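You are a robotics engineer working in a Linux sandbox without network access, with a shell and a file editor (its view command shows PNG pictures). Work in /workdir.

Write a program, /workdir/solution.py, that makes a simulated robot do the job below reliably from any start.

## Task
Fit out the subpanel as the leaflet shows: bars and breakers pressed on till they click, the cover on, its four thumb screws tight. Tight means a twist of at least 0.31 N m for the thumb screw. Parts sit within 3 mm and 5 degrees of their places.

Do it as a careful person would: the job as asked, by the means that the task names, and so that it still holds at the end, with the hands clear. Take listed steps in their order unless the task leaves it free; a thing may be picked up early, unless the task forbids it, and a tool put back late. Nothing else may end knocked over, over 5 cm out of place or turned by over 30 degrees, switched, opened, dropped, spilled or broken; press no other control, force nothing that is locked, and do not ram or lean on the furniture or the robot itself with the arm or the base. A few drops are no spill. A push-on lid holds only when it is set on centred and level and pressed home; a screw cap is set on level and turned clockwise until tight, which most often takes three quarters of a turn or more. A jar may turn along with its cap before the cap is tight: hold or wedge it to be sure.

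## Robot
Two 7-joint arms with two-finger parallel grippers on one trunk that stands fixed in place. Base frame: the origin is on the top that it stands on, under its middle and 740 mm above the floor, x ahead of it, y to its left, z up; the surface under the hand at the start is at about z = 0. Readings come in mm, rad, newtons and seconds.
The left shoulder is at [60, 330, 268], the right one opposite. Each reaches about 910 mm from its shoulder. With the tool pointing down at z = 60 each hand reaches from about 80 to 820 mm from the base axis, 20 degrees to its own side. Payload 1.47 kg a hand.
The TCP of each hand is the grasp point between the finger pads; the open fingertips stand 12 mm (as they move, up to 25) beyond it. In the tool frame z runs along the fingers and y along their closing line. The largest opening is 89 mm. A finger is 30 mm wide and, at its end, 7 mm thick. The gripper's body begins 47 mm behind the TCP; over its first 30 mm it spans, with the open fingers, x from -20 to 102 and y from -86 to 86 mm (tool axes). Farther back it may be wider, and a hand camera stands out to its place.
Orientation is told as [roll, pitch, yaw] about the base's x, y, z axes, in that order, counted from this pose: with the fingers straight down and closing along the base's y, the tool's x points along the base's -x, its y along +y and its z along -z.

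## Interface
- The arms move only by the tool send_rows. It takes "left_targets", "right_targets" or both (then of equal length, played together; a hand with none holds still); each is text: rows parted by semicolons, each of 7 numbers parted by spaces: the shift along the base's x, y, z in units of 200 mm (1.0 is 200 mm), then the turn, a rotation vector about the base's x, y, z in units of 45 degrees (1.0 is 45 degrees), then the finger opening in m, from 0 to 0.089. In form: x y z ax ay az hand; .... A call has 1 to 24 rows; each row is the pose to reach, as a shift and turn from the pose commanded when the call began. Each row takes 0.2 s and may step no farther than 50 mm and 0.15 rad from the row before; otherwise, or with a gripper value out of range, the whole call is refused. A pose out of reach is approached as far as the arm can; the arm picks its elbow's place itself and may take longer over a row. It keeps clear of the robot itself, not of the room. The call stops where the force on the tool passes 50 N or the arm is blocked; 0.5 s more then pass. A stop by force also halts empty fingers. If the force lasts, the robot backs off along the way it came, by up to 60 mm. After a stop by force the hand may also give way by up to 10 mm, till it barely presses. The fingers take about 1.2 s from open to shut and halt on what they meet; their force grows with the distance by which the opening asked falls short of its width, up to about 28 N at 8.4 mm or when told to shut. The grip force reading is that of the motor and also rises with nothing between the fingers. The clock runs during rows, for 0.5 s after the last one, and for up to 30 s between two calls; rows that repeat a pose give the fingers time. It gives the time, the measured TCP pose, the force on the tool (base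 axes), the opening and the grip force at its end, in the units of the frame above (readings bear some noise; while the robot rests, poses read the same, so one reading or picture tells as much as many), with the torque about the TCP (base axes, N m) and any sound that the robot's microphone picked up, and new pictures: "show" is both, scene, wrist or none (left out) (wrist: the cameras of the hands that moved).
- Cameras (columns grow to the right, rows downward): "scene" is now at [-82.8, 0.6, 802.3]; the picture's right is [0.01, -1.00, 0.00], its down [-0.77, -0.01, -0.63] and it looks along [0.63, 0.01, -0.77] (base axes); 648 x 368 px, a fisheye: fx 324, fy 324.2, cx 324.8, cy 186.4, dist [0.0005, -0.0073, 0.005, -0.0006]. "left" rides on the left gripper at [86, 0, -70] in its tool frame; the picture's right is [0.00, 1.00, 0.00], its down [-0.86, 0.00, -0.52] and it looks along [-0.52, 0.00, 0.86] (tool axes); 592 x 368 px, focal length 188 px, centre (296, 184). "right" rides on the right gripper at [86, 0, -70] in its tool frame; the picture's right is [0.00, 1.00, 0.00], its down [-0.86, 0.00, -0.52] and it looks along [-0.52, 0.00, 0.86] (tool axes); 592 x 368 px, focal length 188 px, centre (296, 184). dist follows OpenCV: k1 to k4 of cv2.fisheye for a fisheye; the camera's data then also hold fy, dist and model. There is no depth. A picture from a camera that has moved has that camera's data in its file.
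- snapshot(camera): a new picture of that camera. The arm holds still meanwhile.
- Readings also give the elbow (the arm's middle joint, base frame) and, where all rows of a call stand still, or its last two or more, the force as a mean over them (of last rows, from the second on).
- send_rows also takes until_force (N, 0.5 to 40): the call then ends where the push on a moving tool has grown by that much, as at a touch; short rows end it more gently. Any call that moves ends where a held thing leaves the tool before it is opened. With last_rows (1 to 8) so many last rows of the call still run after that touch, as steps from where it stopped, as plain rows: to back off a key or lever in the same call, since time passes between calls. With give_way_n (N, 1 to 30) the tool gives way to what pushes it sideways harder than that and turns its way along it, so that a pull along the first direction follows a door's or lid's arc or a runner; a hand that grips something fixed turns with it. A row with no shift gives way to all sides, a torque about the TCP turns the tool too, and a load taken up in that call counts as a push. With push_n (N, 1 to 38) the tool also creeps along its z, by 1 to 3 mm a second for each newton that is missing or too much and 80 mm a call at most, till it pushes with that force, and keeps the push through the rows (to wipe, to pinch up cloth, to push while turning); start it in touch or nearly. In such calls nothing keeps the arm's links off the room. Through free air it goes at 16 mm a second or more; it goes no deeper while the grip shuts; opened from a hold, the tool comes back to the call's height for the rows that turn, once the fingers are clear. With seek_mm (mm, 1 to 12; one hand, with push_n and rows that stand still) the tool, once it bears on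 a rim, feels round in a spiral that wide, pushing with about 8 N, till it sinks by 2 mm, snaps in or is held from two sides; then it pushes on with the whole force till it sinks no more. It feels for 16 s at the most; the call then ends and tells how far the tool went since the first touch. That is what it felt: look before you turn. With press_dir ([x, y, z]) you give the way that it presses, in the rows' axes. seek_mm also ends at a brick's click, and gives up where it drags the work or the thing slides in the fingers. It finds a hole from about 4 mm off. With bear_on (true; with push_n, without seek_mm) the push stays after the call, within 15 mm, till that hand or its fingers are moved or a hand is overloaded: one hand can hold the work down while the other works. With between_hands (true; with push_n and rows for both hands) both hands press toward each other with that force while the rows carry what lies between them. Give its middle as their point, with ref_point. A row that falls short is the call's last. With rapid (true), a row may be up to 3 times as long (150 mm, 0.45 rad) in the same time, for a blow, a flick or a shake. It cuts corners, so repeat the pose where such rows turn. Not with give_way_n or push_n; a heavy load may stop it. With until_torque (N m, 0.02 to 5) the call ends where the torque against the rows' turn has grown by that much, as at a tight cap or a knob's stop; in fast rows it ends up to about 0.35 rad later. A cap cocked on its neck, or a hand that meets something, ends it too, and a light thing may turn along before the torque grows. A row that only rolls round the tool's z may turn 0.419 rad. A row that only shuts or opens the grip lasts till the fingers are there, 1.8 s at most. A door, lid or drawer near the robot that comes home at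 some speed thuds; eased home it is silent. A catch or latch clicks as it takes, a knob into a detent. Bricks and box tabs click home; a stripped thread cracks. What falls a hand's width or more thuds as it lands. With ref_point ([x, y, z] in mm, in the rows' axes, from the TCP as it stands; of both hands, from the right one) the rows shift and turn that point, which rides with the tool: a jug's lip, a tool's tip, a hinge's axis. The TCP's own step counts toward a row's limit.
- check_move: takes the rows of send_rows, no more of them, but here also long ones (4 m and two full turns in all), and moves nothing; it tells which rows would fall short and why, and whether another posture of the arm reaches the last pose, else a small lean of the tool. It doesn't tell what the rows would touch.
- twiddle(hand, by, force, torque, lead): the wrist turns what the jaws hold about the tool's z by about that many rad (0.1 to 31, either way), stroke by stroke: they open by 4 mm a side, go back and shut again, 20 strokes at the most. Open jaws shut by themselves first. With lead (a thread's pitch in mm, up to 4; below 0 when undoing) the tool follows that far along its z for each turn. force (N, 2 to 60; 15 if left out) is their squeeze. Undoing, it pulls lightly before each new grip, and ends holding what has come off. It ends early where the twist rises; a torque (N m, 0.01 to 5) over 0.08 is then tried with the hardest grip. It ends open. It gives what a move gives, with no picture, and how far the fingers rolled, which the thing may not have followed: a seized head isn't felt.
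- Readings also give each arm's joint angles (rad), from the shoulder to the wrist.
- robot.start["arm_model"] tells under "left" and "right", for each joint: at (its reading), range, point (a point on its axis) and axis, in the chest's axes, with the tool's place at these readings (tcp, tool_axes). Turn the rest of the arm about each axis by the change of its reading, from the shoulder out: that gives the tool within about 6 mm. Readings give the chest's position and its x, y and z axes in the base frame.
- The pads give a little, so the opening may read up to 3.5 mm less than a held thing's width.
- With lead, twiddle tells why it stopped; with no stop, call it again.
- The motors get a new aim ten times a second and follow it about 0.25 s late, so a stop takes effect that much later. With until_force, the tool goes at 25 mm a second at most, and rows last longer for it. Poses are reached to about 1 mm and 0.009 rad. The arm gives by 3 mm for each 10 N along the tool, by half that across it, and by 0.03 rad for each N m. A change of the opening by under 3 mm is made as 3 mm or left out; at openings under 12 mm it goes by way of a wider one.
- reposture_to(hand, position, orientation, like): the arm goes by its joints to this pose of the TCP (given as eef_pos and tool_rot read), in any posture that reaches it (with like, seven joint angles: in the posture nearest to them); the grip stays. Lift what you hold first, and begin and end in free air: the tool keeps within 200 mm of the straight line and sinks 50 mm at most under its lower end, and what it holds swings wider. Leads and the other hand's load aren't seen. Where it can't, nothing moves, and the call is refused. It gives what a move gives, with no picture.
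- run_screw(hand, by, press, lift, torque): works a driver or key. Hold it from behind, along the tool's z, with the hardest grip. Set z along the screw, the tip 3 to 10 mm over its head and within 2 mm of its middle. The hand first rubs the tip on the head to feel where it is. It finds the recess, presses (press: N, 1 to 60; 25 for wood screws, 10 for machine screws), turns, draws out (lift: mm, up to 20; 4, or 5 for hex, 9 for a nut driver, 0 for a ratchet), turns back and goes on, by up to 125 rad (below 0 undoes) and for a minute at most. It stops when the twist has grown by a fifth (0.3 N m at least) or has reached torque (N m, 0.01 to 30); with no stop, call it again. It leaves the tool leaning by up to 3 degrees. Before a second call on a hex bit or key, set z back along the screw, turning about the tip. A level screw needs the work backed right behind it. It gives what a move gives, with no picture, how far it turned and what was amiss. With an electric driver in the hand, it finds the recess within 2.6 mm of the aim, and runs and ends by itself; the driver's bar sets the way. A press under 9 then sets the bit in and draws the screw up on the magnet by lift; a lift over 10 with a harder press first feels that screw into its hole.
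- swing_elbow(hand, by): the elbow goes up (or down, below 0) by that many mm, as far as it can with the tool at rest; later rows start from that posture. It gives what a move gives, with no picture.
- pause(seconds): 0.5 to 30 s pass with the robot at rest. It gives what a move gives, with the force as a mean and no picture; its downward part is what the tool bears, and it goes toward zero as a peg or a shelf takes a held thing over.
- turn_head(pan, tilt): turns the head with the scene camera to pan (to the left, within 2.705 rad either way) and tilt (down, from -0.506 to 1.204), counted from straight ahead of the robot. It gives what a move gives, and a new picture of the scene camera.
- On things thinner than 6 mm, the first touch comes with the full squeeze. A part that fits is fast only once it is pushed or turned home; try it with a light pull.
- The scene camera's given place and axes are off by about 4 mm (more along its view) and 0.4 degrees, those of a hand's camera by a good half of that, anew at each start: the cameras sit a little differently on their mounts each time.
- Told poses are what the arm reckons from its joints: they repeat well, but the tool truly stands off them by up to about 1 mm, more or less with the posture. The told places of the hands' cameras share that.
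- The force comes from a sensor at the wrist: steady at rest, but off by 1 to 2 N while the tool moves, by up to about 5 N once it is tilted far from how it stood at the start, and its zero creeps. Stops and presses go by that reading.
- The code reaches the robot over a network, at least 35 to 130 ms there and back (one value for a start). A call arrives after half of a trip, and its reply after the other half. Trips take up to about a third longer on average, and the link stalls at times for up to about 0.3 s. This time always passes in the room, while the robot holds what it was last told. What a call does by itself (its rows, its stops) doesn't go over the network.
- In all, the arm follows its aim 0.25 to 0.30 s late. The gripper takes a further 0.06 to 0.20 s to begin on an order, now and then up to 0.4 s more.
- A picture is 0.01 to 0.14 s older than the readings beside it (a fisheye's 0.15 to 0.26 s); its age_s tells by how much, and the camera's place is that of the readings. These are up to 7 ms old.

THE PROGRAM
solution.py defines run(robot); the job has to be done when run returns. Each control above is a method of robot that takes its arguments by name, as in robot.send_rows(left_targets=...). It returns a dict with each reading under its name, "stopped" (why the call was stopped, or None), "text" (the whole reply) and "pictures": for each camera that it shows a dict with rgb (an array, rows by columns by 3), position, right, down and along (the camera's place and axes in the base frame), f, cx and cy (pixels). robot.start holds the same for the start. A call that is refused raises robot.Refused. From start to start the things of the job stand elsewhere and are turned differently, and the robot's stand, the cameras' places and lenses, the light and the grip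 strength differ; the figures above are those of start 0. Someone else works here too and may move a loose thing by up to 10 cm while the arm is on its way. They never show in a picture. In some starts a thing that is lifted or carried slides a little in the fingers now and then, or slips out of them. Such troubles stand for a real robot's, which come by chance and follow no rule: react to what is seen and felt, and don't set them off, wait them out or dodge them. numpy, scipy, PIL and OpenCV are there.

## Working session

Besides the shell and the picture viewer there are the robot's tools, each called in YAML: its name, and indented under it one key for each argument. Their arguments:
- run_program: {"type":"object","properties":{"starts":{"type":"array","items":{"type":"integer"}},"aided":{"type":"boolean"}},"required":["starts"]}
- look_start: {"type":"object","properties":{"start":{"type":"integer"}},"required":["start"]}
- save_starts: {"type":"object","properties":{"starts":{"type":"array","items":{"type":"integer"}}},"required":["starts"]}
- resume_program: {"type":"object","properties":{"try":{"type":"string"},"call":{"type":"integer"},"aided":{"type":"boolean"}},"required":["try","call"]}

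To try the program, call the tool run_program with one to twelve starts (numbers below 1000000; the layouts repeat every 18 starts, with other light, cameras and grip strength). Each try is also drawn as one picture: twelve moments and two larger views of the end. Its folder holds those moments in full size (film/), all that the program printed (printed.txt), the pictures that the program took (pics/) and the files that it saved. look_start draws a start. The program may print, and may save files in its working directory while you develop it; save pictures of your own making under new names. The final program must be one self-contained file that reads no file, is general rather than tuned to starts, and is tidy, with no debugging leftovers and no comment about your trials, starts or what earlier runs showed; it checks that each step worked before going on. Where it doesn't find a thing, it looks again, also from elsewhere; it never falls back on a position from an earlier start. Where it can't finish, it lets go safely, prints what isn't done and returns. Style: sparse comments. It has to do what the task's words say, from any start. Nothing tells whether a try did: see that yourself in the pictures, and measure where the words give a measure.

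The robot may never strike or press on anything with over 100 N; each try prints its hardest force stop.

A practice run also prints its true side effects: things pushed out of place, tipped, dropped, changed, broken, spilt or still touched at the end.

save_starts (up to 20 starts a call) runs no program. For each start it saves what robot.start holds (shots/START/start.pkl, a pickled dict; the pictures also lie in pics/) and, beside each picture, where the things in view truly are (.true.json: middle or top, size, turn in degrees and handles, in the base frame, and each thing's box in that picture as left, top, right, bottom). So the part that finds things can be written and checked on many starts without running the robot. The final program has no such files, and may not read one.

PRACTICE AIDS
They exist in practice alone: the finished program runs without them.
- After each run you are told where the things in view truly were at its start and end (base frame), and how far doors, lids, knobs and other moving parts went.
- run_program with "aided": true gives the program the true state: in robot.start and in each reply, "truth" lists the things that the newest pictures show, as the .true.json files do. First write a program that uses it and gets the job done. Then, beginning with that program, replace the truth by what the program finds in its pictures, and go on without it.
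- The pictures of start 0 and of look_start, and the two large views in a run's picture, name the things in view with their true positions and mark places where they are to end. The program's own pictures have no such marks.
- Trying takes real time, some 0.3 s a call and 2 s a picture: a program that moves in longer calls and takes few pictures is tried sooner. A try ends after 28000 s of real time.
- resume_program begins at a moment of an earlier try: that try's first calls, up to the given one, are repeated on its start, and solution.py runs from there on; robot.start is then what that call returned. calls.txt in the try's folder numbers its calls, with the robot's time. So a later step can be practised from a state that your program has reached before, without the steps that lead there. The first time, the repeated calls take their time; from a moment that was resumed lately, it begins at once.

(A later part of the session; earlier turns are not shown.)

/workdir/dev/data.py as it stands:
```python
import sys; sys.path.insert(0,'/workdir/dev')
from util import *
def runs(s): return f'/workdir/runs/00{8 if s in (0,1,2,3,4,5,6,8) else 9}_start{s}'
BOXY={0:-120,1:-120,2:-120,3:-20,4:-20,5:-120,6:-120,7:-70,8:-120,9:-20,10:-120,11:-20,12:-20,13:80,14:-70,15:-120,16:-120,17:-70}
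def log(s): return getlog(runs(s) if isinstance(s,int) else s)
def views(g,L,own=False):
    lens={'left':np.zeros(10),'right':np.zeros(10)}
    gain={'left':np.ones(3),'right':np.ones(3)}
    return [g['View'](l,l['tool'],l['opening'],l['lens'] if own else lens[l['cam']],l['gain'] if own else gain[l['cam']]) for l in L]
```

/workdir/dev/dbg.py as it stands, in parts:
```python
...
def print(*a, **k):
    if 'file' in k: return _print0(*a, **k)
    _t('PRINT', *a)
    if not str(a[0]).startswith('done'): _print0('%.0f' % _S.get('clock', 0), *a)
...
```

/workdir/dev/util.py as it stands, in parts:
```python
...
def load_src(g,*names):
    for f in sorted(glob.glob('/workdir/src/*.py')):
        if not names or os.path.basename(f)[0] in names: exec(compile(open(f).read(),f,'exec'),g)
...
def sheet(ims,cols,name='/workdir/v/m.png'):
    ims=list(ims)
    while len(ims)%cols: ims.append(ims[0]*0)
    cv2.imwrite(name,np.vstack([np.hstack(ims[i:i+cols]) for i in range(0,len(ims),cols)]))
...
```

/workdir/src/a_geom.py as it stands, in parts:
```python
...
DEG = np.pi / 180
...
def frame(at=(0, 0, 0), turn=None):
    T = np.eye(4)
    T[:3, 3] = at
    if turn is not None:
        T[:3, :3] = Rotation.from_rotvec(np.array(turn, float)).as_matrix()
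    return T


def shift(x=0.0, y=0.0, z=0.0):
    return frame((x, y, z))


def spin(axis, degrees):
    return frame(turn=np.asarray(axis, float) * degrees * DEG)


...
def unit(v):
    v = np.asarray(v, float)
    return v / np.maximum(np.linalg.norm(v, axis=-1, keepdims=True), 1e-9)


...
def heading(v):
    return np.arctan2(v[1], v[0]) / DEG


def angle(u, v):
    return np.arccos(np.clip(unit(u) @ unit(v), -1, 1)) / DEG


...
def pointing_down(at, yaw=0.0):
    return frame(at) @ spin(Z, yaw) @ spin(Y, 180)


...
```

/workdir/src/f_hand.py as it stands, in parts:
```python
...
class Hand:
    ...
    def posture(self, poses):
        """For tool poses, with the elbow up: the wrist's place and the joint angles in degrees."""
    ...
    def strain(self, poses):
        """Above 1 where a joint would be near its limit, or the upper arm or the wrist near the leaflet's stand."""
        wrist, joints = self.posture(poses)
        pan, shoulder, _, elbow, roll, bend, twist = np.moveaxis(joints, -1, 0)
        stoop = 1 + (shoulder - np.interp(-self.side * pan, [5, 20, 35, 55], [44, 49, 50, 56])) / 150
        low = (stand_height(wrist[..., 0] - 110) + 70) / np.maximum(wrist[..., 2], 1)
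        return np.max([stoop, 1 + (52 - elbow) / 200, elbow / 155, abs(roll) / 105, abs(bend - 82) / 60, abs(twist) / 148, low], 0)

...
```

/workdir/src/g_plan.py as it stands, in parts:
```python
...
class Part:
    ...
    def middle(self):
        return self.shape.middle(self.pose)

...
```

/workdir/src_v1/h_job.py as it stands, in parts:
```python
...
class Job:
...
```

```bash
cd /workdir && cat src/e_find.py; cat dev/p1.py; cat dev/dbg.py
```

```text
# ---------------------------------------------------------------- finding things

def chroma(rgb):
    rgb = rgb + 8
    return np.log(rgb[..., 0] / rgb[..., 1]), np.log(rgb[..., 2] / rgb[..., 1]), rgb.mean(-1)


def tone(rgb, name):
    """How well colours fit a material, from 0 to 1."""
    red, blue, light = chroma(rgb)
    plain = ramp(red, -0.09, -0.02) * ramp(red, 0.35, 0.25) * ramp(blue, -0.24, -0.14) * ramp(blue, 0.25, 0.15)
    return {"plain": lambda: plain,
            "grey": lambda: plain * ramp(light, 80, 120) * ramp(red - blue, 0.27, 0.18),
            "white": lambda: plain * ramp(light, 130, 180) * ramp(red - blue, 0.2, 0.1),
            "black": lambda: np.maximum(plain * ramp(light, 135, 90), ramp(light, 45, 30)),
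            "wood": lambda: ramp(red, -0.04, 0.02) * ramp(red, 0.35, 0.25) * ramp(red - blue, 0.16, 0.26) * ramp(light, 60, 90),
            "mat": lambda: ramp(red, 0.0, -0.06) * ramp(blue, 0.0, -0.08),
            "red": lambda: ramp(red, 0.3, 0.6) * ramp(blue, -0.4, -0.28),
            "green": lambda: ramp(red, -0.22, -0.45) * ramp(blue, 0, -0.15),
            "blue": lambda: ramp(blue, 0.15, 0.35),
            "copper": lambda: ramp(red - blue, 0.2, 0.6)}[name]().astype(np.float32)


def shade(shape, T, views, solid, name):
    """How well one solid of a shape shows that material."""
    hull = shape.hulls[solid]
    points = apply(T, np.vstack([hull.mean(0) + k * (hull - hull.mean(0)) for k in (0.25, 0.5, 0.75)]))
    values = np.concatenate([tone(view.colours(points), name)[view.shows(points)] for view in views])
    return float(values.mean()) if len(values) else 0.0


class Plan:
    """A picture laid flat on one level, with the things already known blanked out."""

    def __init__(self, view, level, step, known=(), in_box=False):
        self.step = step
        half = int(1.3 * (view.eye[2] - level) / step)
        grid = np.arange(-half, half + 1) * step
        self.points = np.dstack([*np.meshgrid(grid + view.eye[0], grid + view.eye[1]), np.full((len(grid),) * 2, level)])
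        free = view.free.copy()
        for shape, T in known:
            for hull in [] if shape is BOARD else [shape.points] if shape is BOX and not in_box else shape.hulls:
                outline = view.project(apply(T, hull)).clip(-2000, 2000)
                cv2.fillConvexPoly(free, cv2.convexHull(np.round(outline).astype(np.int32)), 0)
        self.shown = view.shows(self.points).astype(np.float32)
        self.open = (view.at(free, view.project(self.points)) > 0) & (self.points[..., 0] > 320) & (self.points[..., 0] < 790)
        self.rgb = view.colours(self.points).astype(np.float32)

    def tones(self, *names):
        return np.dstack([tone(self.rgb, name) * self.shown for name in names])

    def mean(self, image, size):
        return cv2.blur(image, tuple(int(v / self.step / 2) * 2 + 1 for v in size), borderType=cv2.BORDER_CONSTANT)

    def ring(self, image, inner, outer):
        a, b = np.prod(inner), np.prod(outer)
        return (self.mean(image, outer) * b - self.mean(image, inner) * a) / (b - a)

    def peaks(self, layers, measure, yaws, apart, least, most):
        """The best places and yaws for `measure`, which rates a pattern lying along x at each place."""
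        n = len(layers)
        best, turned = np.zeros((n, n), np.float32), np.zeros((n, n))
        for yaw in yaws:
            turn = cv2.getRotationMatrix2D(((n - 1) / 2,) * 2, float(yaw), 1)
            score = measure(*cv2.split(cv2.warpAffine(layers, turn, (n, n))))
            score = cv2.warpAffine(score, turn, (n, n), flags=cv2.INTER_LINEAR | cv2.WARP_INVERSE_MAP)
            turned[score > best] = yaw
            best = np.maximum(best, score)
        best *= self.open
        found = []
        while len(found) < most and best.max() > least:
            row, column = np.unravel_index(best.argmax(), best.shape)
            found.append((float(best[row, column]), self.points[row, column], turned[row, column]))
            cv2.circle(best, (int(column), int(row)), int(apart / self.step), 0, -1)
        return found


def best_fit(shape, guesses, views, span, dofs, reaches=(4, 3, 2, 1.5, 1.5), others=(), keep=3, hold=0.05):
    rough = sorted((align(shape, T, views, span, others) for T in guesses), key=lambda f: -f.evidence)
    fine = [fit(shape, f.pose, views, dofs, reaches, others, hold=hold) for f in rough[:keep]]
    return max(fine, key=lambda f: f.evidence, default=Fit(np.eye(4), 0.0, 0.0))


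def balance(view, box):
    """Sets a camera's colour gains so that the box's posts come out grey."""
    posts = apply(box, [(x + a, y + b, BOX_TOP) for x, y in SCREW_HOLES for a in (-8, 8) for b in (-8, 8)])
    grey = np.median(view.colours(posts[view.shows(posts)]), 0)
    view.gain *= grey.mean() / grey


def find_box(view):
    """Looks for the dark slot block in its grey tray; the box's x points away from the copper stabs."""
    plan = Plan(view, 15, 3)
    red, blue, light = chroma(plan.rgb)
    layers = np.dstack([ramp(light, 100, 60), ramp(np.hypot(red, blue), 0.35, 0.2)]) * plan.shown[..., None]

    def measure(dark, dull):
        return plan.mean(dark, (70, 250)) - plan.ring(dark, (95, 275), (170, 300)) + plan.mean(dull, (190, 320)) - 1
    marks = plan.peaks(layers.astype(np.float32), measure, range(0, 180, 4), 100, 0.05, 3)
    guesses = [frame(at * [1, 1, 0]) @ spin(Z, yaw + more) for _, at, yaw in marks for more in range(-8, 9, 2)]
    found = best_fit(BOX, guesses, [view], 36, "xyc")
    if found.match < 0.5:
        return None
    stabs = np.array([(x, (n - 4.5) * SLOT_PITCH + y, 18) for n in range(10) for x in (-29, -25, -21) for y in (-2, 0, 2)])
    return max((found.pose, found.pose @ spin(Z, 180)), key=lambda T: tone(view.colours(apply(T, stabs)), "copper").sum())


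def find_cover(views, known, level=20, guesses=()):
    guesses = list(guesses)
    for view in views:
        plan = Plan(view, level, 3, known)

        def measure(grey):
            return (plan.ring(grey, (60, 270), (190, 320)) - 0.5 * plan.mean(grey, (36, 240))
                    - plan.ring(grey, (215, 345), (250, 380)))
        guesses += [frame(at) @ spin(Z, yaw) for _, at, yaw in plan.peaks(plan.tones("grey"), measure, range(0, 180, 3), 40, 0.2, 2)]
    found = best_fit(COVER, guesses, views, 15, "xyzabc", (10, 8, 6, 4, 3, 2, 1.5), known)
    return found.pose if found.match > 0.5 else None


def find_board(views, known):
    """The board, with its x toward the row of screw holes."""
    guesses = []
    for view in views:
        plan = Plan(view, BOARD_TOP, 3)

        def measure(wood, black):
            return plan.mean(wood + 0.7 * black, 2 * BOARD_HALF) - plan.ring(wood, 2 * BOARD_HALF + 8, 2 * BOARD_HALF + 45)
        for _, at, yaw in plan.peaks(plan.tones("wood", "black"), measure, range(-45, 46, 3), 20, 0.3, 3):
            guesses.append(frame(at * [1, 1, 0]) @ spin(Z, yaw))
    found = best_fit(BOARD, guesses, views, 20, "xyc", (8, 6, 4, 3, 2, 1.5), known)
    return found.pose if found.match > 0.45 else None


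def seeds(kind, view, known, in_box=False):
    """Places in a picture where a part of this kind may be: (score, point on the line of sight, yaw)."""
    if kind == "screw":
        plan = Plan(view, 22, 2, known, in_box)

        def measure(black):
            return plan.mean(black, (16, 16)) - 0.8 * plan.ring(black, (36, 36), (50, 50))
        return plan.peaks(plan.tones("black"), measure, [0], 22, 0.25, 8)
    if kind in BAR_PLACES:
        plan = Plan(view, 22, 2, known, in_box)
        vivid = 2 * plan.rgb - plan.rgb.mean(2, keepdims=True)
        metal = (1 - plan.tones("mat", "wood").max(2)) * ramp(plan.rgb.mean(2), 35, 60)

        def measure(*layers):
            image, metal, free = np.dstack(layers[:3]), layers[3], cv2.erode(layers[4], np.ones((3, 3)))
            gx, gy = (np.linalg.norm(cv2.Sobel(image, -1, *order), axis=2) for order in ((1, 0), (0, 1)))
            side = cv2.dilate(plan.mean(ramp(gy - 1.5 * gx, 15, 120) * free, (80, 2)), np.ones((3, 1)))
            end = cv2.dilate(plan.mean(ramp(gx - gy, 15, 120) * free, (2, 10)), np.ones((1, 9)))
            sides = np.minimum(np.roll(side, 4, 0), np.roll(side, -4, 0))
            ends = np.roll(end, 22, 1) + np.roll(end, -22, 1)
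            return sides * (0.3 + 0.35 * ends) * (0.2 + 0.8 * plan.mean(metal * free, (84, 10)))
        layers = np.dstack([vivid, metal, plan.open]).astype(np.float32)
        return plan.peaks(layers, measure, range(0, 180, 4), 25, 0.08, 4)
    plan = Plan(view, 68, 2, known, in_box)
    wide = 2 * SHAPES[kind].hulls[2][:, 1].max()

    def measure(colour, black):
        return (plan.mean(colour, (44, wide)) - plan.ring(colour, (56, wide + 12), (76, wide + 32))
                + 0.3 * plan.ring(black, (46, wide), (72, wide)) * (plan.mean(colour, (44, wide)) > 0.2))
    return plan.peaks(plan.tones(kind, "black"), measure, range(0, 180, 15), 30, 0.25, 5)


def rests_at(kind, view, point, yaw, levels, usual):
    """Resting poses of a part that would show at this point of a picture: the usual ones, or all of them."""
    shape, ray, level = SHAPES[kind], point - view.eye, np.eye(4)
    around = [spin(Z, yaw + a) for a in range(0, 360, 15)]
    if kind in BAR_PLACES:
        along = spin(Z, yaw)[:3, 0]
        poses = [shift(z=z) @ axes((0, 0, 0), along, Z) for z in levels]
        for rise in (-0.6, -0.4, -0.2, 0.2, 0.4, 0.6):
            y = unit(along + rise * ray / ray[2])
            poses.append(resting(shape, axes((0, 0, 0), y, Z - y * y[2])))
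        if not usual:
            poses = [shift(z=z) @ resting(shape, a @ spin(X, 90)) for a in around[:6] for z in levels]
    elif kind == "screw":
        turns = [level, spin(Y, 180)] + [a @ spin(Y, tilt) for a in around[::3] for tilt in (56, 90)]
        poses = [shift(z=z) @ resting(shape, turn) for turn in turns for z in levels]
        poses += [shift(z=z - SHANK) for z in levels if z > SHANK]
    else:
        rests = [level] if usual else [spin(X, 90), spin(X, -90), spin(Y, 90), spin(Y, -90)]
        poses = [shift(z=z) @ resting(shape, a @ rest) for a in around for rest in rests for z in levels]
    middle = shape.hulls[2 if kind in COLOURS else 0].mean(0)
    return [frame(view.eye + ray * (apply(T, middle)[2] - view.eye[2]) / ray[2] - apply(T, middle)) @ T for T in poses]


def squared_up(kind, T, levels):
    """The pose stood square on the nearest level, where it nearly is so."""
    shape = SHAPES[kind]
    k = abs(T[2, :3]).argmax()
    up = T[:3, k] * np.sign(T[2, k])
    if angle(up, Z) > 10 or (kind == "screw" and k != 2):
        return None
    T = about(T, shape.middle(T), frame(turn=unit(np.cross(up, Z)) * angle(up, Z) * DEG))
    sunk = [0, SHANK, BOX_TOP + COVER_THICK - SCREW_REST] if kind == "screw" and T[2, 2] > 0 else [0]
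    gaps = np.subtract.outer(levels, sunk).ravel() - apply(T, shape.points)[:, 2].min()
    gap = gaps[abs(gaps).argmin()]
    return shift(z=gap) @ T if abs(gap) < 3 else None


def settle(kind, poses, views, span, others, levels):
    """The best of these poses after fitting; the part is taken to tilt only where the pictures insist."""
    shape = SHAPES[kind]
    if kind in BAR_PLACES:
        found = best_fit(BARE_BAR, poses, views, span, "xyzcu", others=others, keep=4)
        middle = shape.middle(np.eye(4))
        rolls = [found.pose @ about(np.eye(4), middle, spin(Y, roll)) for roll in (0, 90, 180, 270)]
        found = max((fit(shape, T, views, "xyzabc", (2, 2, 1.5, 1.5), others) for T in rolls), key=lambda f: f.evidence)
    else:
        found = best_fit(shape, poses, views, span, "xyzc", others=others, keep=5, hold=(0.05, 0.05, 6 if kind == "screw" else 1, 0.05))
        if found.match < 0.3:
            return found
        tilted = fit(shape, found.pose, views, "xyzabc", (3, 2, 1.5, 1.5), others)
        found = tilted if tilted.match > found.match + (0.06 if kind == "screw" else 0.02) else found
    square = squared_up(kind, found.pose, levels)
    if square is None:
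        return found
    square = fit(shape, square, views, "xyc", (2, 2, 1.5, 1.5), others)
    return square if square.match > found.match - 0.1 else found


def plausible(kind, found, views, others):
    shape = SHAPES[kind]
    points = apply(found.pose, shape.points)
    core = apply(found.pose, shape.hulls[0].mean(0) + 0.6 * (shape.hulls[0] - shape.hulls[0].mean(0)))
    if found.match < (0.42 if kind == "screw" else 0.5) or not -5 < points[:, 2].min() < 90:
        return False
    if any(other.holds(apply(inv(T), core), -1).mean() > 0.2 for other, T in others):
        return False
    if kind in BAR_PLACES:
        copper, wood, mat = (shade(shape, found.pose, views, 0, name) for name in ("copper", "wood", "mat"))
        return wood + mat < 0.65 and (copper > 0.35) == (kind == "copper")
    if kind == "screw":
        return shade(shape, found.pose, views, 0, "black") > 0.5
    return shade(shape, found.pose, views, 2, kind) > 0.12 and shade(shape, found.pose, views, 1, "black") > 0.25


def nearby(known, point):
    return [(shape, T) for shape, T in known if norm((T[:3, 3] - point)[:2]) < 100 + abs(shape.points).max()]


def find_parts(kind, count, views, known, levels_at, guess=None, in_box=False):
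    """Up to `count` poses of loose parts of this kind; `guess` is a pose to try first."""
    shape, found = SHAPES[kind], []
    marks = sorted(((*seed, view) for view in views for seed in seeds(kind, view, known, in_box)), key=lambda seed: -seed[0])
    marks = marks[:6 + 4 * count]
    if guess is not None:
        marks.insert(0, (np.inf, apply(guess, shape.hulls[2 if kind in COLOURS else 0].mean(0)), heading(guess[:3, 1]), views[0]))
    for usual, (score, point, yaw, view) in itertools.product((True, False)[:1 + (kind != "screw")], marks):
        sure = [f.pose for f in found if f.match > 0.58]
        if len(sure) >= count:
            break
        if any(shape.hides(apply(inv(T), view.eye), apply(inv(T), [2 * point - view.eye]), 4)[0] for T in sure):
            continue
        near = sorted((v for v in views if v.shows(point)), key=lambda v: norm(v.eye - point))[:3]
        others, levels = nearby(known, point), levels_at(point)
        poses = rests_at(kind, view, point, yaw, levels, usual) + [guess] * (score == np.inf)
        best = settle(kind, poses, near, 9 if kind == "screw" else 16, others, levels) if near else Fit(np.eye(4), 0.0, 0.0)
        if plausible(kind, best, near, others):
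            rivals = [f for f in found if norm(shape.middle(f.pose) - shape.middle(best.pose)) < 22]
            if all(f.match < best.match for f in rivals):
                found = [f for f in found if all(f is not rival for rival in rivals)] + [best]
    return [f.pose for f in sorted(found, key=lambda f: -f.match)[:count]]


def in_hand(shape, grasp, view):
    """The tool's pose on a held part, as the picture shows it; the part can only slide or turn between the pads."""
    views, pinch = [view.from_tool()], (0, 0, tip_reach(view.opening) - 4)
    best = fit(shape, inv(grasp), views, "xzb", (3, 2, 1.5, 1.5), hold=(0.05, 4, 4))
    if best.match < 0.5:
        starts = [shift(x, 0, z) @ about(inv(grasp), pinch, spin(Y, turn))
                  for x, z, turn in itertools.product((0, -5, 5), (0, 4), (0, -10, 10))]
        other = max((fit(shape, T, views, "xzb", (4, 3, 2, 1.5, 1.5)) for T in starts), key=lambda f: f.match)
        best = other if other.match > best.match + 0.15 else best
    return inv(best.pose) if best.match > 0.3 else grasp
import sys,time; sys.path.insert(0,'/workdir/dev')
from data import *
load_src(globals())
P=pickle.load(open('v/parts.pkl','rb'))
def lean_and_yaw(T):
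    lean = unit(np.cross(-Z, T[:3, 2])) * angle(-Z, T[:3, 2]) * DEG
    return lean, heading(-(frame(turn=-lean) @ T)[:3, 0])
class Rb: start={}
def show(m,part):
    a,b=part.pose@m.grasp,m.target@m.grasp
    f=lambda T:'%d/%d'%(angle(T[:3,2],-Z),lean_and_yaw(T)[1])
    return '%s c%d %s>%s w%d+%d@(%d,%d,%d)'%(m.hand.name[0],m.cost,f(a),f(b),m.width,m.opening-m.width,*m.target[:3,3])
for s in eval(sys.argv[1]):
    if s not in P: continue
    job=Job(Rb); job.box,job.board,parts=P[s]; job.loose=[]
    for k,T in parts:
        q=squared_up(k,T,[0,17.7]); job.loose.append(Part(k,T if q is None else q))
    steps=[(m,shift(*at,BAR_SEAT)) for m,at in BAR_PLACES.items()]+[(c,shift(0,(n-5.5)*SLOT_PITCH,BREAKER_SEAT)) for c,n in BREAKER_STEPS]+[('screw',shift(*at,SCREW_REST)) for at in SCREW_HOLES]
    print('start',s); t0=time.time(); worst=0
    for k,place in steps:
        if k=='screw': job.cover=job.box@shift(z=BOX_TOP)
        goal=job.box@place; ps=[p for p in job.loose if p.kind==k]
        if not ps: continue
        part=min(ps,key=lambda p: norm(p.middle-goal[:3,3])+300*p.turns_needed); o=['%s t%d'%(k,angle(part.pose[:3,2],Z))]; big=False
        for i in range(5):
            t=time.time()
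            m=job.plan(part,goal)
            if m is None:
                big=True; st=part.pose
                for T,way in itertools.islice(pushes(job.left,part,Relief(job.known(but=part))),8):
                    part.pose=frame(way)@st
                    if job.plan(part,goal): o.append('push %s from %s yaw %d'%(way.round(),T[:3,3].round(),lean_and_yaw(T)[1])); break
                else: o.append('no room'); break
                continue
            worst=max(worst,time.time()-t); o.append(show(m,part)); part.pose=m.target; job.hand=m.hand; big|=m.cost>(30 if k=='screw' else 30)
            if part.is_at(goal): break
        job.loose.remove(part); job.fitted.append(part); job.hand=job.left
        if big or len(sys.argv)>2: print('  ',' | '.join(o))
    print('   %.0fs worst %.1f'%(time.time()-t0,worst))


import pickle as _pk, time as _time, sys as _sys, traceback as _tb
np.set_printoptions(precision=1, suppress=True, linewidth=200)
_LOG, _S, _N, _JOB, _STATES = [], {}, [0], [], []
_F = open('trace.txt', 'w')
def _t(*a):
    print('%4.0f #%d' % (_S.get('clock', 0), _N[0]), *a, file=_F, flush=True)
def _who(skip=2):
    names, f = [], _sys._getframe(skip)
    while f and len(names) < 5:
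        n = f.f_code.co_name
        if not n.startswith(('_', '<')) and n not in ('call', 'rows', 'run', 'install', 'move', 'slide', 'carry'): names.append(n)
        f = f.f_back
    return '<'.join(names[:4])
def _p(T):
    return '%s tilt %.0f yaw %.1f' % (T[:3, 3], angle(T[:3, 2], Z), heading(T[:3, 0]))
def lean_and_yaw(T):
    lean = unit(np.cross(-Z, T[:3, 2])) * angle(-Z, T[:3, 2]) * DEG
    return lean, heading(-(frame(turn=-lean) @ T)[:3, 0])
_call0 = Hand.call
def _call(self, control, **a):
    _N[0] += 1
    try: r = _call0(self, control, **a)
    except Trouble as e:
        _N[0] -= 1; _t('  REFUSED', control, e); raise
    _S.update(self.shared)
    if control != 'snapshot':
        lean, yaw = lean_and_yaw(self.pose)
        extra = [l[:200] for l in r['text'].splitlines() if not l.startswith(('clock', 'left_', 'right_', 'chest', 'head', 'truth', 'pictures', 'left joints', 'right joints', 'stops so', 'hardest press'))]
        extra = [e.replace('the force on the tool changed by as much as was asked', 'TOUCH')[:(60 if 'TOUCH' in e or 'as much as' in e else 200)] for e in extra]
        _t('    .', self.name[0], _who(), self.at, 'ln', (lean[:2] / DEG).round(), 'yaw %.0f' % yaw, 'F', self.force, *(['T', (1000 * np.array(self.shared[self.name + '_torque'])).round()] if r['stopped'] else []), 'op', self.opening, *extra, 'J', (np.array(self.shared[self.name + '_joint angles']) / DEG).round().astype(int))
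    return r
Hand.call = _call
_look0 = Hand.look
def _look(self):
    v = _look0(self)
    picture = self.shared['pictures'][self.name]
    _LOG.append(dict(picture, tool=self.pose, opening=self.opening, cam=self.name, lens=self.lens.copy(), gain=self.gain.copy(), tag=_who(), truth=self.shared.get('truth'), clock=self.shared['clock'], call=_N[0], joints=self.shared[self.name + '_joint angles']))
    _t('   look', len(_LOG) - 1, self.name[0], _who())
    return v
Hand.look = _look
def _wrap(owner, name, before=None, after=None):
    f0 = owner[name] if isinstance(owner, dict) else getattr(owner, name)
    def _f(*a, **k):
        if before: before(*a, **k)
        c = _time.process_time()
        r = f0(*a, **k)
        if after: after(r, _time.process_time() - c, *a, **k)
        return r
    owner.__setitem__(name, _f) if isinstance(owner, dict) else setattr(owner, name, _f)
def _state(job):
    return dict(call=_N[0], box=job.box, board=job.board, cover=job.cover, hand=job.hand.name, lens=[h.lens.copy() for h in job.hands], gain=[h.gain.copy() for h in job.hands],
                loose=[(p.kind, p.pose, p.sure, list(p.failed)) for p in job.loose], fitted=[(p.kind, p.pose) for p in job.fitted])
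def _plan(m, c, job, part, goal):
    _STATES.append(dict(_state(job), what='plan', part=job.loose.index(part), goal=goal))
    if not m: return _t('PLAN none', part.kind, _p(part.pose), 'cpu %.1f' % c)
    a, b = part.pose @ m.grasp, m.target @ m.grasp
    _t('PLAN', part.kind, _p(part.pose), '->', _p(m.target), m.hand.name, 'cost %.0f w %s op %s rel %s' % (m.cost, m.width, m.opening, m.release), 'g', m.grasp[:3, 3], 'leans %.0f %.0f' % (angle(a[:3, 2], -Z), angle(b[:3, 2], -Z)), 'cpu %.1f' % c)
_wrap(Job, 'plan', after=_plan)
_wrap(Job, 'install', before=lambda job, kind, place: (_JOB.append(job), _STATES.append(dict(_state(job), what='install ' + kind)), _t('INSTALL', kind, place[:3, 3])))
_wrap(Job, 'install_cover', before=lambda job: (_STATES.append(dict(_state(job), what='cover')), _t('INSTALL cover')))
_wrap(Job, 'survey', after=lambda r, c, job: (_t('SURVEY cpu %.0f board' % c, _p(job.board)), [_t('   ', p.kind, _p(p.pose)) for p in job.loose]))
_wrap(Job, 'calibrate', after=lambda r, c, job, h: _t('CAL', h.name, _p(job.box), (h.lens / LENS_DOUBT)))
_wrap(Job, 'inspect', after=lambda r, c, job, kind, point, guess=None: _t('INSPECT', kind, point, '->', r and _p(r.pose), 'cpu %.0f' % c))
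_wrap(Job, 'hunt', before=lambda job, kind: _t('HUNT', kind))
_wrap(Job, 'push_free', before=lambda job, part, goal: _t('PUSH', part.kind))
_wrap(Job, 'let_go', before=lambda job: _t('LET GO'))
_wrap(Job, 'locate_cover', after=lambda r, c, job, g: _t('COVER', r is not None and _p(r)))
_fit0 = fit
def fit(shape, start, views, *a, **k):
    r = _fit0(shape, start, views, *a, **k)
    n = _sys._getframe(1).f_code.co_name
    if n in ('sighted', 'track_box', 'tighten', 'cover_in_hand', 'pick_cover', 'locate_cover', 'calibrate', 'press_home', 'put_cover', 'check'):
        _t('  fit', n, 'd', (r.pose - start)[:3, 3], 'turn', rotvec(r.pose @ inv(start)) / DEG, 'm %.2f' % r.match)
    return r
_best0 = best_fit
def best_fit(shape, guesses, *a, **k):
    r = _best0(shape, guesses, *a, **k)
    if _sys._getframe(1).f_code.co_name in ('pick', 'track_box'):
        _t('  fit', _sys._getframe(1).f_code.co_name, 'd', (r.pose - guesses[0])[:3, 3], 'turn', rotvec(r.pose @ inv(guesses[0])) / DEG, 'm %.2f' % r.match)
    return r
_wrap(globals(), 'in_hand', after=lambda r, c, shape, grasp, view: _t('  in_hand d', (inv(r) - inv(grasp))[:3, 3], 'turn', rotvec(inv(r) @ grasp) / DEG, 'm %.2f' % _fit0(shape, inv(r), [view.from_tool()], '', (1.5,)).match))
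_print0 = print
def print(*a, **k):
    if 'file' in k: return _print0(*a, **k)
    _t('PRINT', *a)
    if not str(a[0]).startswith('done'): _print0('%.0f' % _S.get('clock', 0), *a)
_run0 = run
def run(robot):
    try: _run0(robot)
    except Exception:
        _t(_tb.format_exc()); _print0(_tb.format_exc()[-900:])
    finally:
        _t('END'); _print0('end', _S.get('clock'), 'calls', _N[0], 'pics', len(_LOG), 'cpu %.0f' % _time.process_time())
        for l in _LOG: l['rgb'] = cv2.imencode('.png', l['rgb'])[1]
        _pk.dump(_LOG, open('log.pkl', 'wb')); _pk.dump(_STATES, open('states.pkl', 'wb'))
```

```bash
cd /workdir && cat > dev/p2.py <<'EOF'
import sys,time; sys.path.insert(0,'/workdir/dev')
from data import *
load_src(globals())
np.set_printoptions(precision=1,suppress=True,linewidth=200)
P=pickle.load(open('v/parts.pkl','rb'))
class Rb: start={}
for s in sorted(P):
    job=Job(Rb); job.box,job.board,parts=P[s]
    o=[]
    for k,T in parts:
        p=Part(k,T)
        h=job.left
        st=h.strain(pointing_down(p.middle+22*Z,180))
        if p.turns_needed or st>0.985: o.append('%s t%d@%s y%d s%.3f'%(k,angle(T[:3,2],Z),p.middle.round().astype(int),heading(T[:3,1]),st))
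    print(s,'box',int(job.box[1,3]),'board',job.board[:2,3].round(),int(heading(job.board[:3,0])),'|',' | '.join(o))
EOF
python3 dev/p2.py
```

```text
0 box -119 board [512. 209.] 0 | green t0@[401 297  49] y89 s0.996 | screw t56@[687 238   9] y89 s0.988 | screw t0@[667  63  13] y90 s1.017
1 box -120 board [518. 201.] 2 | green t0@[404 284  50] y93 s0.990 | screw t180@[595 403  13] y89 s0.896
2 box -119 board [523. 207.] 6 | green t0@[403 281  50] y96 s0.991 | screw t55@[601 313  24] y4 s0.872 | screw t180@[632  30  14] y90 s0.981 | copper t27@[695  90  19] y146 s1.045 | silver t94@[700 361   6] y122 s1.017
3 box -20 board [520. 297.] 2 | green t0@[407 381  50] y92 s0.986 | blue t0@[408 312  49] y92 s0.988 | silver t0@[676 425  23] y75 s0.994
4 box -20 board [512. 304.] 0 | green t0@[402 392  50] y89 s0.989 | blue t0@[402 322  51] y90 s0.996 | white t0@[401 259  50] y89 s0.988 | screw t89@[597 159  12] y0 s0.895
5 box -119 board [513. 205.] 0 | green t0@[403 293  50] y90 s0.993 | screw t180@[602 391  13] y90 s0.900 | screw t85@[469  -3  14] y176 s0.820
6 box -119 board [494. 220.] 9 | green t0@[371 288  50] y100 s1.031 | blue t0@[383 219  51] y100 s0.997 | screw t55@[591 145  24] y91 s0.882
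7 box -70 board [484. 274.] 8 | green t0@[362 344  50] y98 s1.045 | blue t1@[373 275  51] y98 s1.026 | white t0@[382 213  50] y98 s0.995 | screw t56@[692 114  17] y-136 s1.028
8 box -119 board [477. 202.] 0 | green t0@[366 289  50] y90 s1.037 | blue t0@[366 219  50] y90 s1.017 | silver t90@[427 324  12] y0 s0.970
9 box -18 board [515. 307.] 0 | green t0@[403 395  49] y89 s0.987 | blue t0@[404 325  50] y89 s0.993 | white t0@[404 262  50] y89 s0.985 | screw t180@[675 497  15] y90 s1.025
10 box -120 board [513. 204.] 0 | green t0@[402 293  49] y90 s0.993 | screw t55@[602 301  23] y2 s0.874 | screw t89@[468  -4  13] y179 s0.821 | copper t1@[687 117   6] y88 s1.027
11 box -20 board [513. 304.] 0 | green t0@[402 392  50] y90 s0.988 | blue t1@[402 323  50] y90 s0.995 | white t0@[403 259  50] y89 s0.986 | screw t0@[689 418  14] y90 s1.015 | screw t55@[587 445   9] y-177 s0.910
12 box -20 board [504. 295.] 0 | green t0@[393 383  50] y90 s1.002 | blue t0@[393 313  50] y90 s1.006 | white t0@[393 250  49] y90 s0.996 | screw t89@[566 502  11] y137 s0.910
13 box 79 board [499. 418.] 10 | blue t0@[387 417  50] y100 s1.001 | white t0@[398 354  50] y100 s0.999
14 box -70 board [513. 253.] 0 | green t1@[401 343  49] y90 s0.997 | blue t2@[402 273  49] y90 s0.991 | screw t56@[597 229  23] y45 s0.875 | copper t92@[443 131  10] y0 s0.883 | silver t84@[708 374  10] y85 s1.030
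15 box -120 board [498. 195.] -1 | green t0@[389 285  50] y88 s1.009 | blue t0@[388 216  50] y88 s0.989 | screw t89@[591 377  10] y179 s0.885
17 box -70 board [511. 254.] -2 | green t0@[402 345  49] y88 s0.995 | blue t0@[401 275  50] y87 s0.992 | screw t180@[615 439  15] y90 s0.932
```

```bash
cd /workdir && cat > dev/p3.py <<'EOF'
import sys,time; sys.path.insert(0,'/workdir/dev')
from data import *
load_src(globals())
np.set_printoptions(precision=0,suppress=True,linewidth=200)
st=pickle.load(open('shots/0/start.pkl','rb'))
for j in st['arm_model']['left']['joints'] if 'joints' in st['arm_model']['left'] else st['arm_model']['left']: print(np.array(j['range'])/DEG if isinstance(j,dict) else j)
class Rb: start={}
job=Job(Rb); h=job.left
for p in [(687,117,6),(695,90,19),(700,361,6),(708,374,10),(469,-3,14),(427,324,12),(443,131,10),(675,497,15),(602,391,13),(632,30,14)]:
    print(p)
    for lean in (0,10,20,30,45):
        out=unit((np.array(p)-h.shoulder)*[1,1,0])
        T=frame(p)@spin(np.cross(out,Z),lean)@pointing_down((0,0,22),heading(out)+180)
        print('   ',lean,h.posture(T)[1],'%.3f'%h.strain(T), '%.3f'%h.strain(shift(z=100)@T))
EOF
python3 dev/p3.py
```

```text
at
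range
point
axis
slides
tcp
tool_axes
(687, 117, 6)
    0 [-33.  54.  22.  73. -21.  57.  11.] 1.026 0.975
    10 [-37.  47.  22.  89. -25.  38.  15.] 0.976 0.912
    20 [-40.  43.  22. 100. -36.  22.  24.] 1.004 0.869
    30 [-44.  45.  22. 100. -51.  11.  35.] 1.180 1.128
    45 [ -44.   44.   22.  101. -151.    9.  134.] 1.439 1.574
(695, 90, 19)
    0 [-34.  57.  22.  66. -21.  61.  10.] 1.045 1.002
    10 [-37.  48.  22.  84. -24.  42.  14.] 0.984 0.927
    20 [-41.  44.  22.  96. -32.  25.  21.] 0.954 0.879
    30 [-45.  44.  22. 101. -53.  12.  38.] 1.173 1.078
    45 [ -48.   45.   22.  104. -163.   12.  145.] 1.553 1.491
(700, 361, 6)
    0 [-13.  49.  22.  81. -21.  53.  11.] 1.017 0.962
    10 [-16.  43.  22.  96. -25.  35.  16.] 0.969 0.902
    20 [-19.  40.  22. 106. -37.  19.  26.] 1.046 0.891
    30 [-23.  43.  22. 100. -43.  12.  27.] 1.167 1.165
    45 [ -22.   41.   22.  105. -151.   10.  136.] 1.437 1.639
(708, 374, 10)
    0 [-12.  51.  22.  78. -21.  55.  11.] 1.030 0.978
    10 [-15.  44.  22.  93. -25.  37.  15.] 0.980 0.915
    20 [-18.  41.  22. 104. -36.  21.  25.] 1.025 0.873
    30 [-22.  43.  22. 101. -46.  11.  30.] 1.178 1.144
    45 [ -21.   42.   22.  104. -151.    9.  135.] 1.434 1.607
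(469, -3, 14)
    0 [-60.  29.  22. 115. -17.  39.  11.] 0.820 0.746
    10 [-62.  25.  22. 125. -22.  23.  16.] 0.982 0.795
    20 [-67.  24.  22. 131. -43.   8.  33.] 1.226 1.032
    30 [ -68.   25.   22.  139. -163.   13.  152.] 1.556 1.268
    45 [ -64.   24.   22.  130. -169.   17.  160.] 1.608 1.382
(427, 324, 12)
    0 [-24.   4.  22. 150.  -4.  26.   3.] 0.970 0.942
    10 [-23.   1.  22. 159.  -2.  10.   2.] 1.206 1.004
    20 [-20.  11.  22. 139. -25.  11.  26.] 1.184 1.061
    30 [ -33.    5.   22.  151.  151.    6. -160.] 1.438 1.103
    45 [ -23.    1.   22.  162. -180.   28.  180.] 1.713 1.143
(443, 131, 10)
    0 [-50.  15.  22. 137. -11.  30.   8.] 0.883 0.861
    10 [-52.  12.  22. 146. -16.  14.  12.] 1.139 0.927
    20 [-54.  21.  22. 127. -21.  14.  12.] 1.125 1.085
    30 [-64.  15.  22. 147. 165.  10. 179.] 1.574 1.201
    45 [ -51.   11.   22.  150. -177.   25.  173.] 1.683 1.486
(675, 497, 15)
    0 [ -1.  48.  22.  83. -20.  53.  11.] 1.025 0.970
    10 [ -4.  41.  22.  97. -24.  36.  15.] 0.983 0.916
    20 [ -7.  38.  22. 107. -35.  19.  25.] 1.042 0.879
    30 [-11.  42.  22. 102. -41.  12.  26.] 1.169 1.157
    45 [ -10.   40.   22.  106. -151.    9.  137.] 1.442 1.637
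(602, 391, 13)
    0 [-14.  32.  22. 110. -18.  41.  12.] 0.900 0.830
    10 [-16.  28.  22. 121. -23.  25.  16.] 0.953 0.783
    20 [-20.  26.  22. 128. -43.  10.  33.] 1.201 1.016
    30 [ -21.   27.   22.  136. -157.   12.  146.] 1.494 1.278
    45 [ -18.   26.   22.  126. -167.   16.  157.] 1.588 1.457
(632, 30, 14)
    0 [-43.  50.  22.  80. -20.  55.  11.] 0.980 0.929
    10 [-46.  43.  22.  94. -24.  37.  15.] 0.931 0.866
    20 [-49.  40.  22. 105. -35.  20.  24.] 1.027 0.866
    30 [-54.  42.  22. 102. -45.  11.  29.] 1.178 1.144
    45 [ -53.   41.   22.  105. -151.    9.  136.] 1.440 1.612
```

```bash
cd /workdir && python3 -c "
import pickle,numpy as np
st=pickle.load(open('shots/0/start.pkl','rb'))
print(np.round(np.array(st['arm_model']['left']['range'])*180/np.pi).tolist())
print(np.round(np.array(st['arm_model']['right']['range'])*180/np.pi).tolist())
"; ls runs | tail -30 | tr '\n' ' '
```

```text
[[-175.0, 175.0], [-116.0, 118.0], [-175.0, 175.0], [-3.0, 181.0], [-175.0, 175.0], [-95.0, 178.0], [-175.0, 175.0]]
[[-175.0, 175.0], [-116.0, 118.0], [-175.0, 175.0], [-3.0, 181.0], [-175.0, 175.0], [-95.0, 178.0], [-175.0, 175.0]]
008_start7 008_start8 009_start10 009_start11 009_start12 009_start13 009_start14 009_start15 009_start16 009_start17 009_start7 009_start9 010_start0 011_start6 011_start9 012_start0 012_start13 012_start3 012_start6 012_start7 012_start8 013_start11 013_start7 014_start7 015_start7 016_start7 017_start11 017_start2 017_start7 017_start9 
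```

look_start:
  start: 2

```text
clock: 0.0
left_eef_pos: [396.5, 238.8, 315.3]
left_tool_rot: [0.0, 0.0, 0.0]
left_ft_force: [0.0, 0.0, 0.0]
left_torque: [0.0, 0.0, 0.0]
left_opening: 88.9
left_gripper_force: 0.1
left_joint angles: [0.763, -0.489, -0.393, 2.213, -0.183, 1.388, -2.697]
left_elbow: [4.9, 410.0, 550.0]
right_eef_pos: [453.6, -92.4, 273.1]
right_tool_rot: [0.0, 0.0, 0.0]
right_ft_force: [0.0, 0.0, 0.0]
right_torque: [0.0, 0.0, 0.0]
right_opening: 88.9
right_gripper_force: 0.0
right_joint angles: [0.77, -0.059, -0.222, 1.976, -0.014, 1.223, -2.588]
right_elbow: [92.1, -315.1, 564.0]
chest position: [-0.2, -0.1, 268.0]
chest axes: [[1.0, 0.0, 0.0], [0.0, 1.0, 0.0], [0.0, 0.0, 1.0]]
head pan, tilt: [-0.065, 0.773]
pictures: runs/018_start2/pics/000_scene.png, runs/018_start2/pics/000_right.png, runs/018_start2/pics/000_left.png
```

View /workdir/runs/018_start2/pics/000_scene.png

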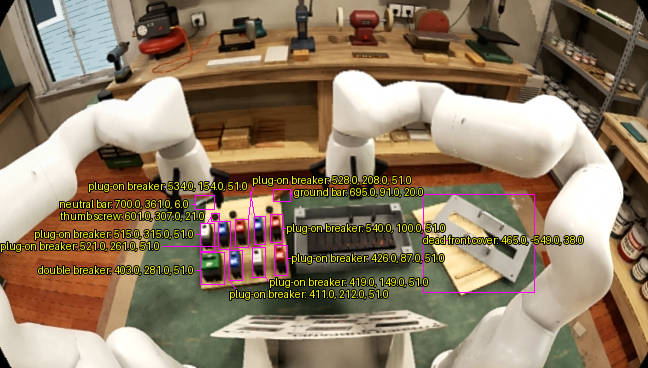

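```bash
cd /workdir && cat dev/data.py dev/util.py; ls shots/5 shots/5/pics; python3 - <<'EOF'
import json,glob
for s in (5,8,10,14,16):
    seen={}
    for f in glob.glob(f'shots/{s}/pics/*.true.json'):
        d=json.load(open(f))
        d=d if isinstance(d,list) else d.get('things',d)
        for t in d:
            if 'breaker' in t['name']: continue
            seen[(t['name'],str(t.get('middle',t.get('top'))))]=t
    print(s,[(k[0][:8],k[1]) for k in seen])
EOF
```

```text
import sys; sys.path.insert(0,'/workdir/dev')
from util import *
def runs(s): return f'/workdir/runs/00{8 if s in (0,1,2,3,4,5,6,8) else 9}_start{s}'
BOXY={0:-120,1:-120,2:-120,3:-20,4:-20,5:-120,6:-120,7:-70,8:-120,9:-20,10:-120,11:-20,12:-20,13:80,14:-70,15:-120,16:-120,17:-70}
def log(s): return getlog(runs(s) if isinstance(s,int) else s)
def views(g,L,own=False):
    lens={'left':np.zeros(10),'right':np.zeros(10)}
    gain={'left':np.ones(3),'right':np.ones(3)}
    return [g['View'](l,l['tool'],l['opening'],l['lens'] if own else lens[l['cam']],l['gain'] if own else gain[l['cam']]) for l in L]
import pickle,sys,glob,os
import numpy as np,cv2
np.set_printoptions(precision=2,suppress=True,linewidth=170)
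def load_src(g,*names):
    for f in sorted(glob.glob('/workdir/src/*.py')):
        if not names or os.path.basename(f)[0] in names: exec(compile(open(f).read(),f,'exec'),g)
def draw(g,view,items,sc=3,crop=None,gamma=.7,pad=25):
    im=cv2.resize(view.rgb[...,::-1],None,fx=sc,fy=sc,interpolation=cv2.INTER_CUBIC);im=(255*(im/255.)**gamma).astype(np.uint8)
    allp=[]
    for k,(sh,T) in enumerate(items):
        idx=sh.seen(g['apply'](g['inv'](T),view.eye));P=g['apply'](T,sh.rows[idx,:3]);uv=view.project(P);ok=view.shows(P)
        for p,o in zip(uv,ok):
            if o: cv2.circle(im,tuple(int(v) for v in ((p+.5)*sc-.5)*8),int(7 if sc<4 else 11),[(0,255,255),(255,0,255),(255,255,0),(0,255,0)][k%4],-1,cv2.LINE_AA,3)
        allp.append(uv)
    if crop:
        c=view.project(items[0][1][:3,3]) if len(crop)==2 else crop[2:]
        w,h=crop[:2];x=int(np.clip(c[0]-w/2,0,592-w));y=int(np.clip(c[1]-h/2,0,368-h))
        im=im[int(y*sc):int(y*sc)+int(h*sc),int(x*sc):int(x*sc)+int(w*sc)]
    return im
def sheet(ims,cols,name='/workdir/v/m.png'):
    ims=list(ims)
    while len(ims)%cols: ims.append(ims[0]*0)
    cv2.imwrite(name,np.vstack([np.hstack(ims[i:i+cols]) for i in range(0,len(ims),cols)]))
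def getlog(run):
    L=pickle.load(open(run+'/log.pkl','rb'))
    for l in L:
        if l['rgb'].ndim<3: l['rgb']=cv2.imdecode(l['rgb'],1)
    return L
shots/5:
pics
start.pkl

shots/5/pics:
000_left.json
000_left.png
000_left.true.json
000_right.json
000_right.png
000_right.true.json
000_scene.json
000_scene.png
000_scene.true.json
5 [('dead fro', 'None'), ('neutral ', 'None'), ('ground b', 'None'), ('thumb sc', 'None')]
8 [('dead fro', 'None'), ('neutral ', 'None'), ('ground b', 'None'), ('thumb sc', 'None')]
10 [('dead fro', 'None'), ('neutral ', 'None'), ('ground b', 'None'), ('thumb sc', 'None')]
14 [('dead fro', 'None'), ('neutral ', 'None'), ('ground b', 'None'), ('thumb sc', 'None')]
16 [('dead fro', 'None'), ('neutral ', 'None'), ('ground b', 'None'), ('thumb sc', 'None')]
```

```bash
cd /workdir && python3 - <<'EOF'
import json,glob
d=json.load(open('shots/5/pics/000_scene.true.json'))
d=d if isinstance(d,list) else d.get('things',d)
print(d[0])
for s in (5,8,10,14,16):
    seen={}
    for f in glob.glob(f'shots/{s}/pics/*.true.json'):
        d=json.load(open(f))
        d=d if isinstance(d,list) else d.get('things',d)
        for t in d:
            if 'breaker' in t['name']: continue
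            seen[(t['name'],str([v for k,v in t.items() if k.startswith(('middle','top'))]))]=t
    print(s,[(k[0][:8],k[1]) for k in seen])
EOF
python3 - <<'EOF'
import sys; sys.path.insert(0,'/workdir/dev')
from data import *
ims=[]
for s in (5,8,10,14):
    L=log(s); print(s,[ (l['cam'],l['tool'][:3,3].round().tolist()) for l in L][-5:])
    ims.append(L[-2]['rgb'][...,::-1])
sheet(ims,2)
EOF
```

```text
{'name': 'dead front cover', 'centre': [509.0, -512.0, 38.0], 'size': [330.0, 200.0, 40.0], 'yaw': 118.0, 'tilt': 0, 'foot_top_z': [18.0, 58.0], 'handles': [[564.0, -483.0, 51.0], [454.0, -540.0, 51.0]], 'box': [401, 110, 505, 194]}
5 [('dead fro', '[]'), ('neutral ', '[]'), ('ground b', '[]'), ('thumb sc', '[]')]
8 [('dead fro', '[]'), ('neutral ', '[]'), ('ground b', '[]'), ('thumb sc', '[]')]
10 [('dead fro', '[]'), ('neutral ', '[]'), ('ground b', '[]'), ('thumb sc', '[]')]
14 [('dead fro', '[]'), ('neutral ', '[]'), ('ground b', '[]'), ('thumb sc', '[]')]
16 [('dead fro', '[]'), ('neutral ', '[]'), ('ground b', '[]'), ('thumb sc', '[]')]
5 [('left', [620.0, 143.0, 190.0]), ('left', [590.0, 92.0, 190.0]), ('left', [589.0, 332.0, 190.0]), ('left', [450.0, 203.0, 200.0]), ('left', [401.0, -36.0, 240.0])]
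8 [('left', [620.0, 140.0, 191.0]), ('left', [590.0, 90.0, 190.0]), ('left', [590.0, 330.0, 190.0]), ('left', [449.0, 199.0, 200.0]), ('left', [400.0, -40.0, 240.0])]
10 [('left', [619.0, 143.0, 190.0]), ('left', [591.0, 93.0, 190.0]), ('left', [590.0, 333.0, 190.0]), ('left', [450.0, 202.0, 200.0]), ('left', [400.0, -37.0, 241.0])]
14 [('left', [620.0, 192.0, 190.0]), ('left', [590.0, 144.0, 190.0]), ('left', [590.0, 383.0, 190.0]), ('left', [450.0, 253.0, 200.0]), ('left', [400.0, 13.0, 241.0])]
```

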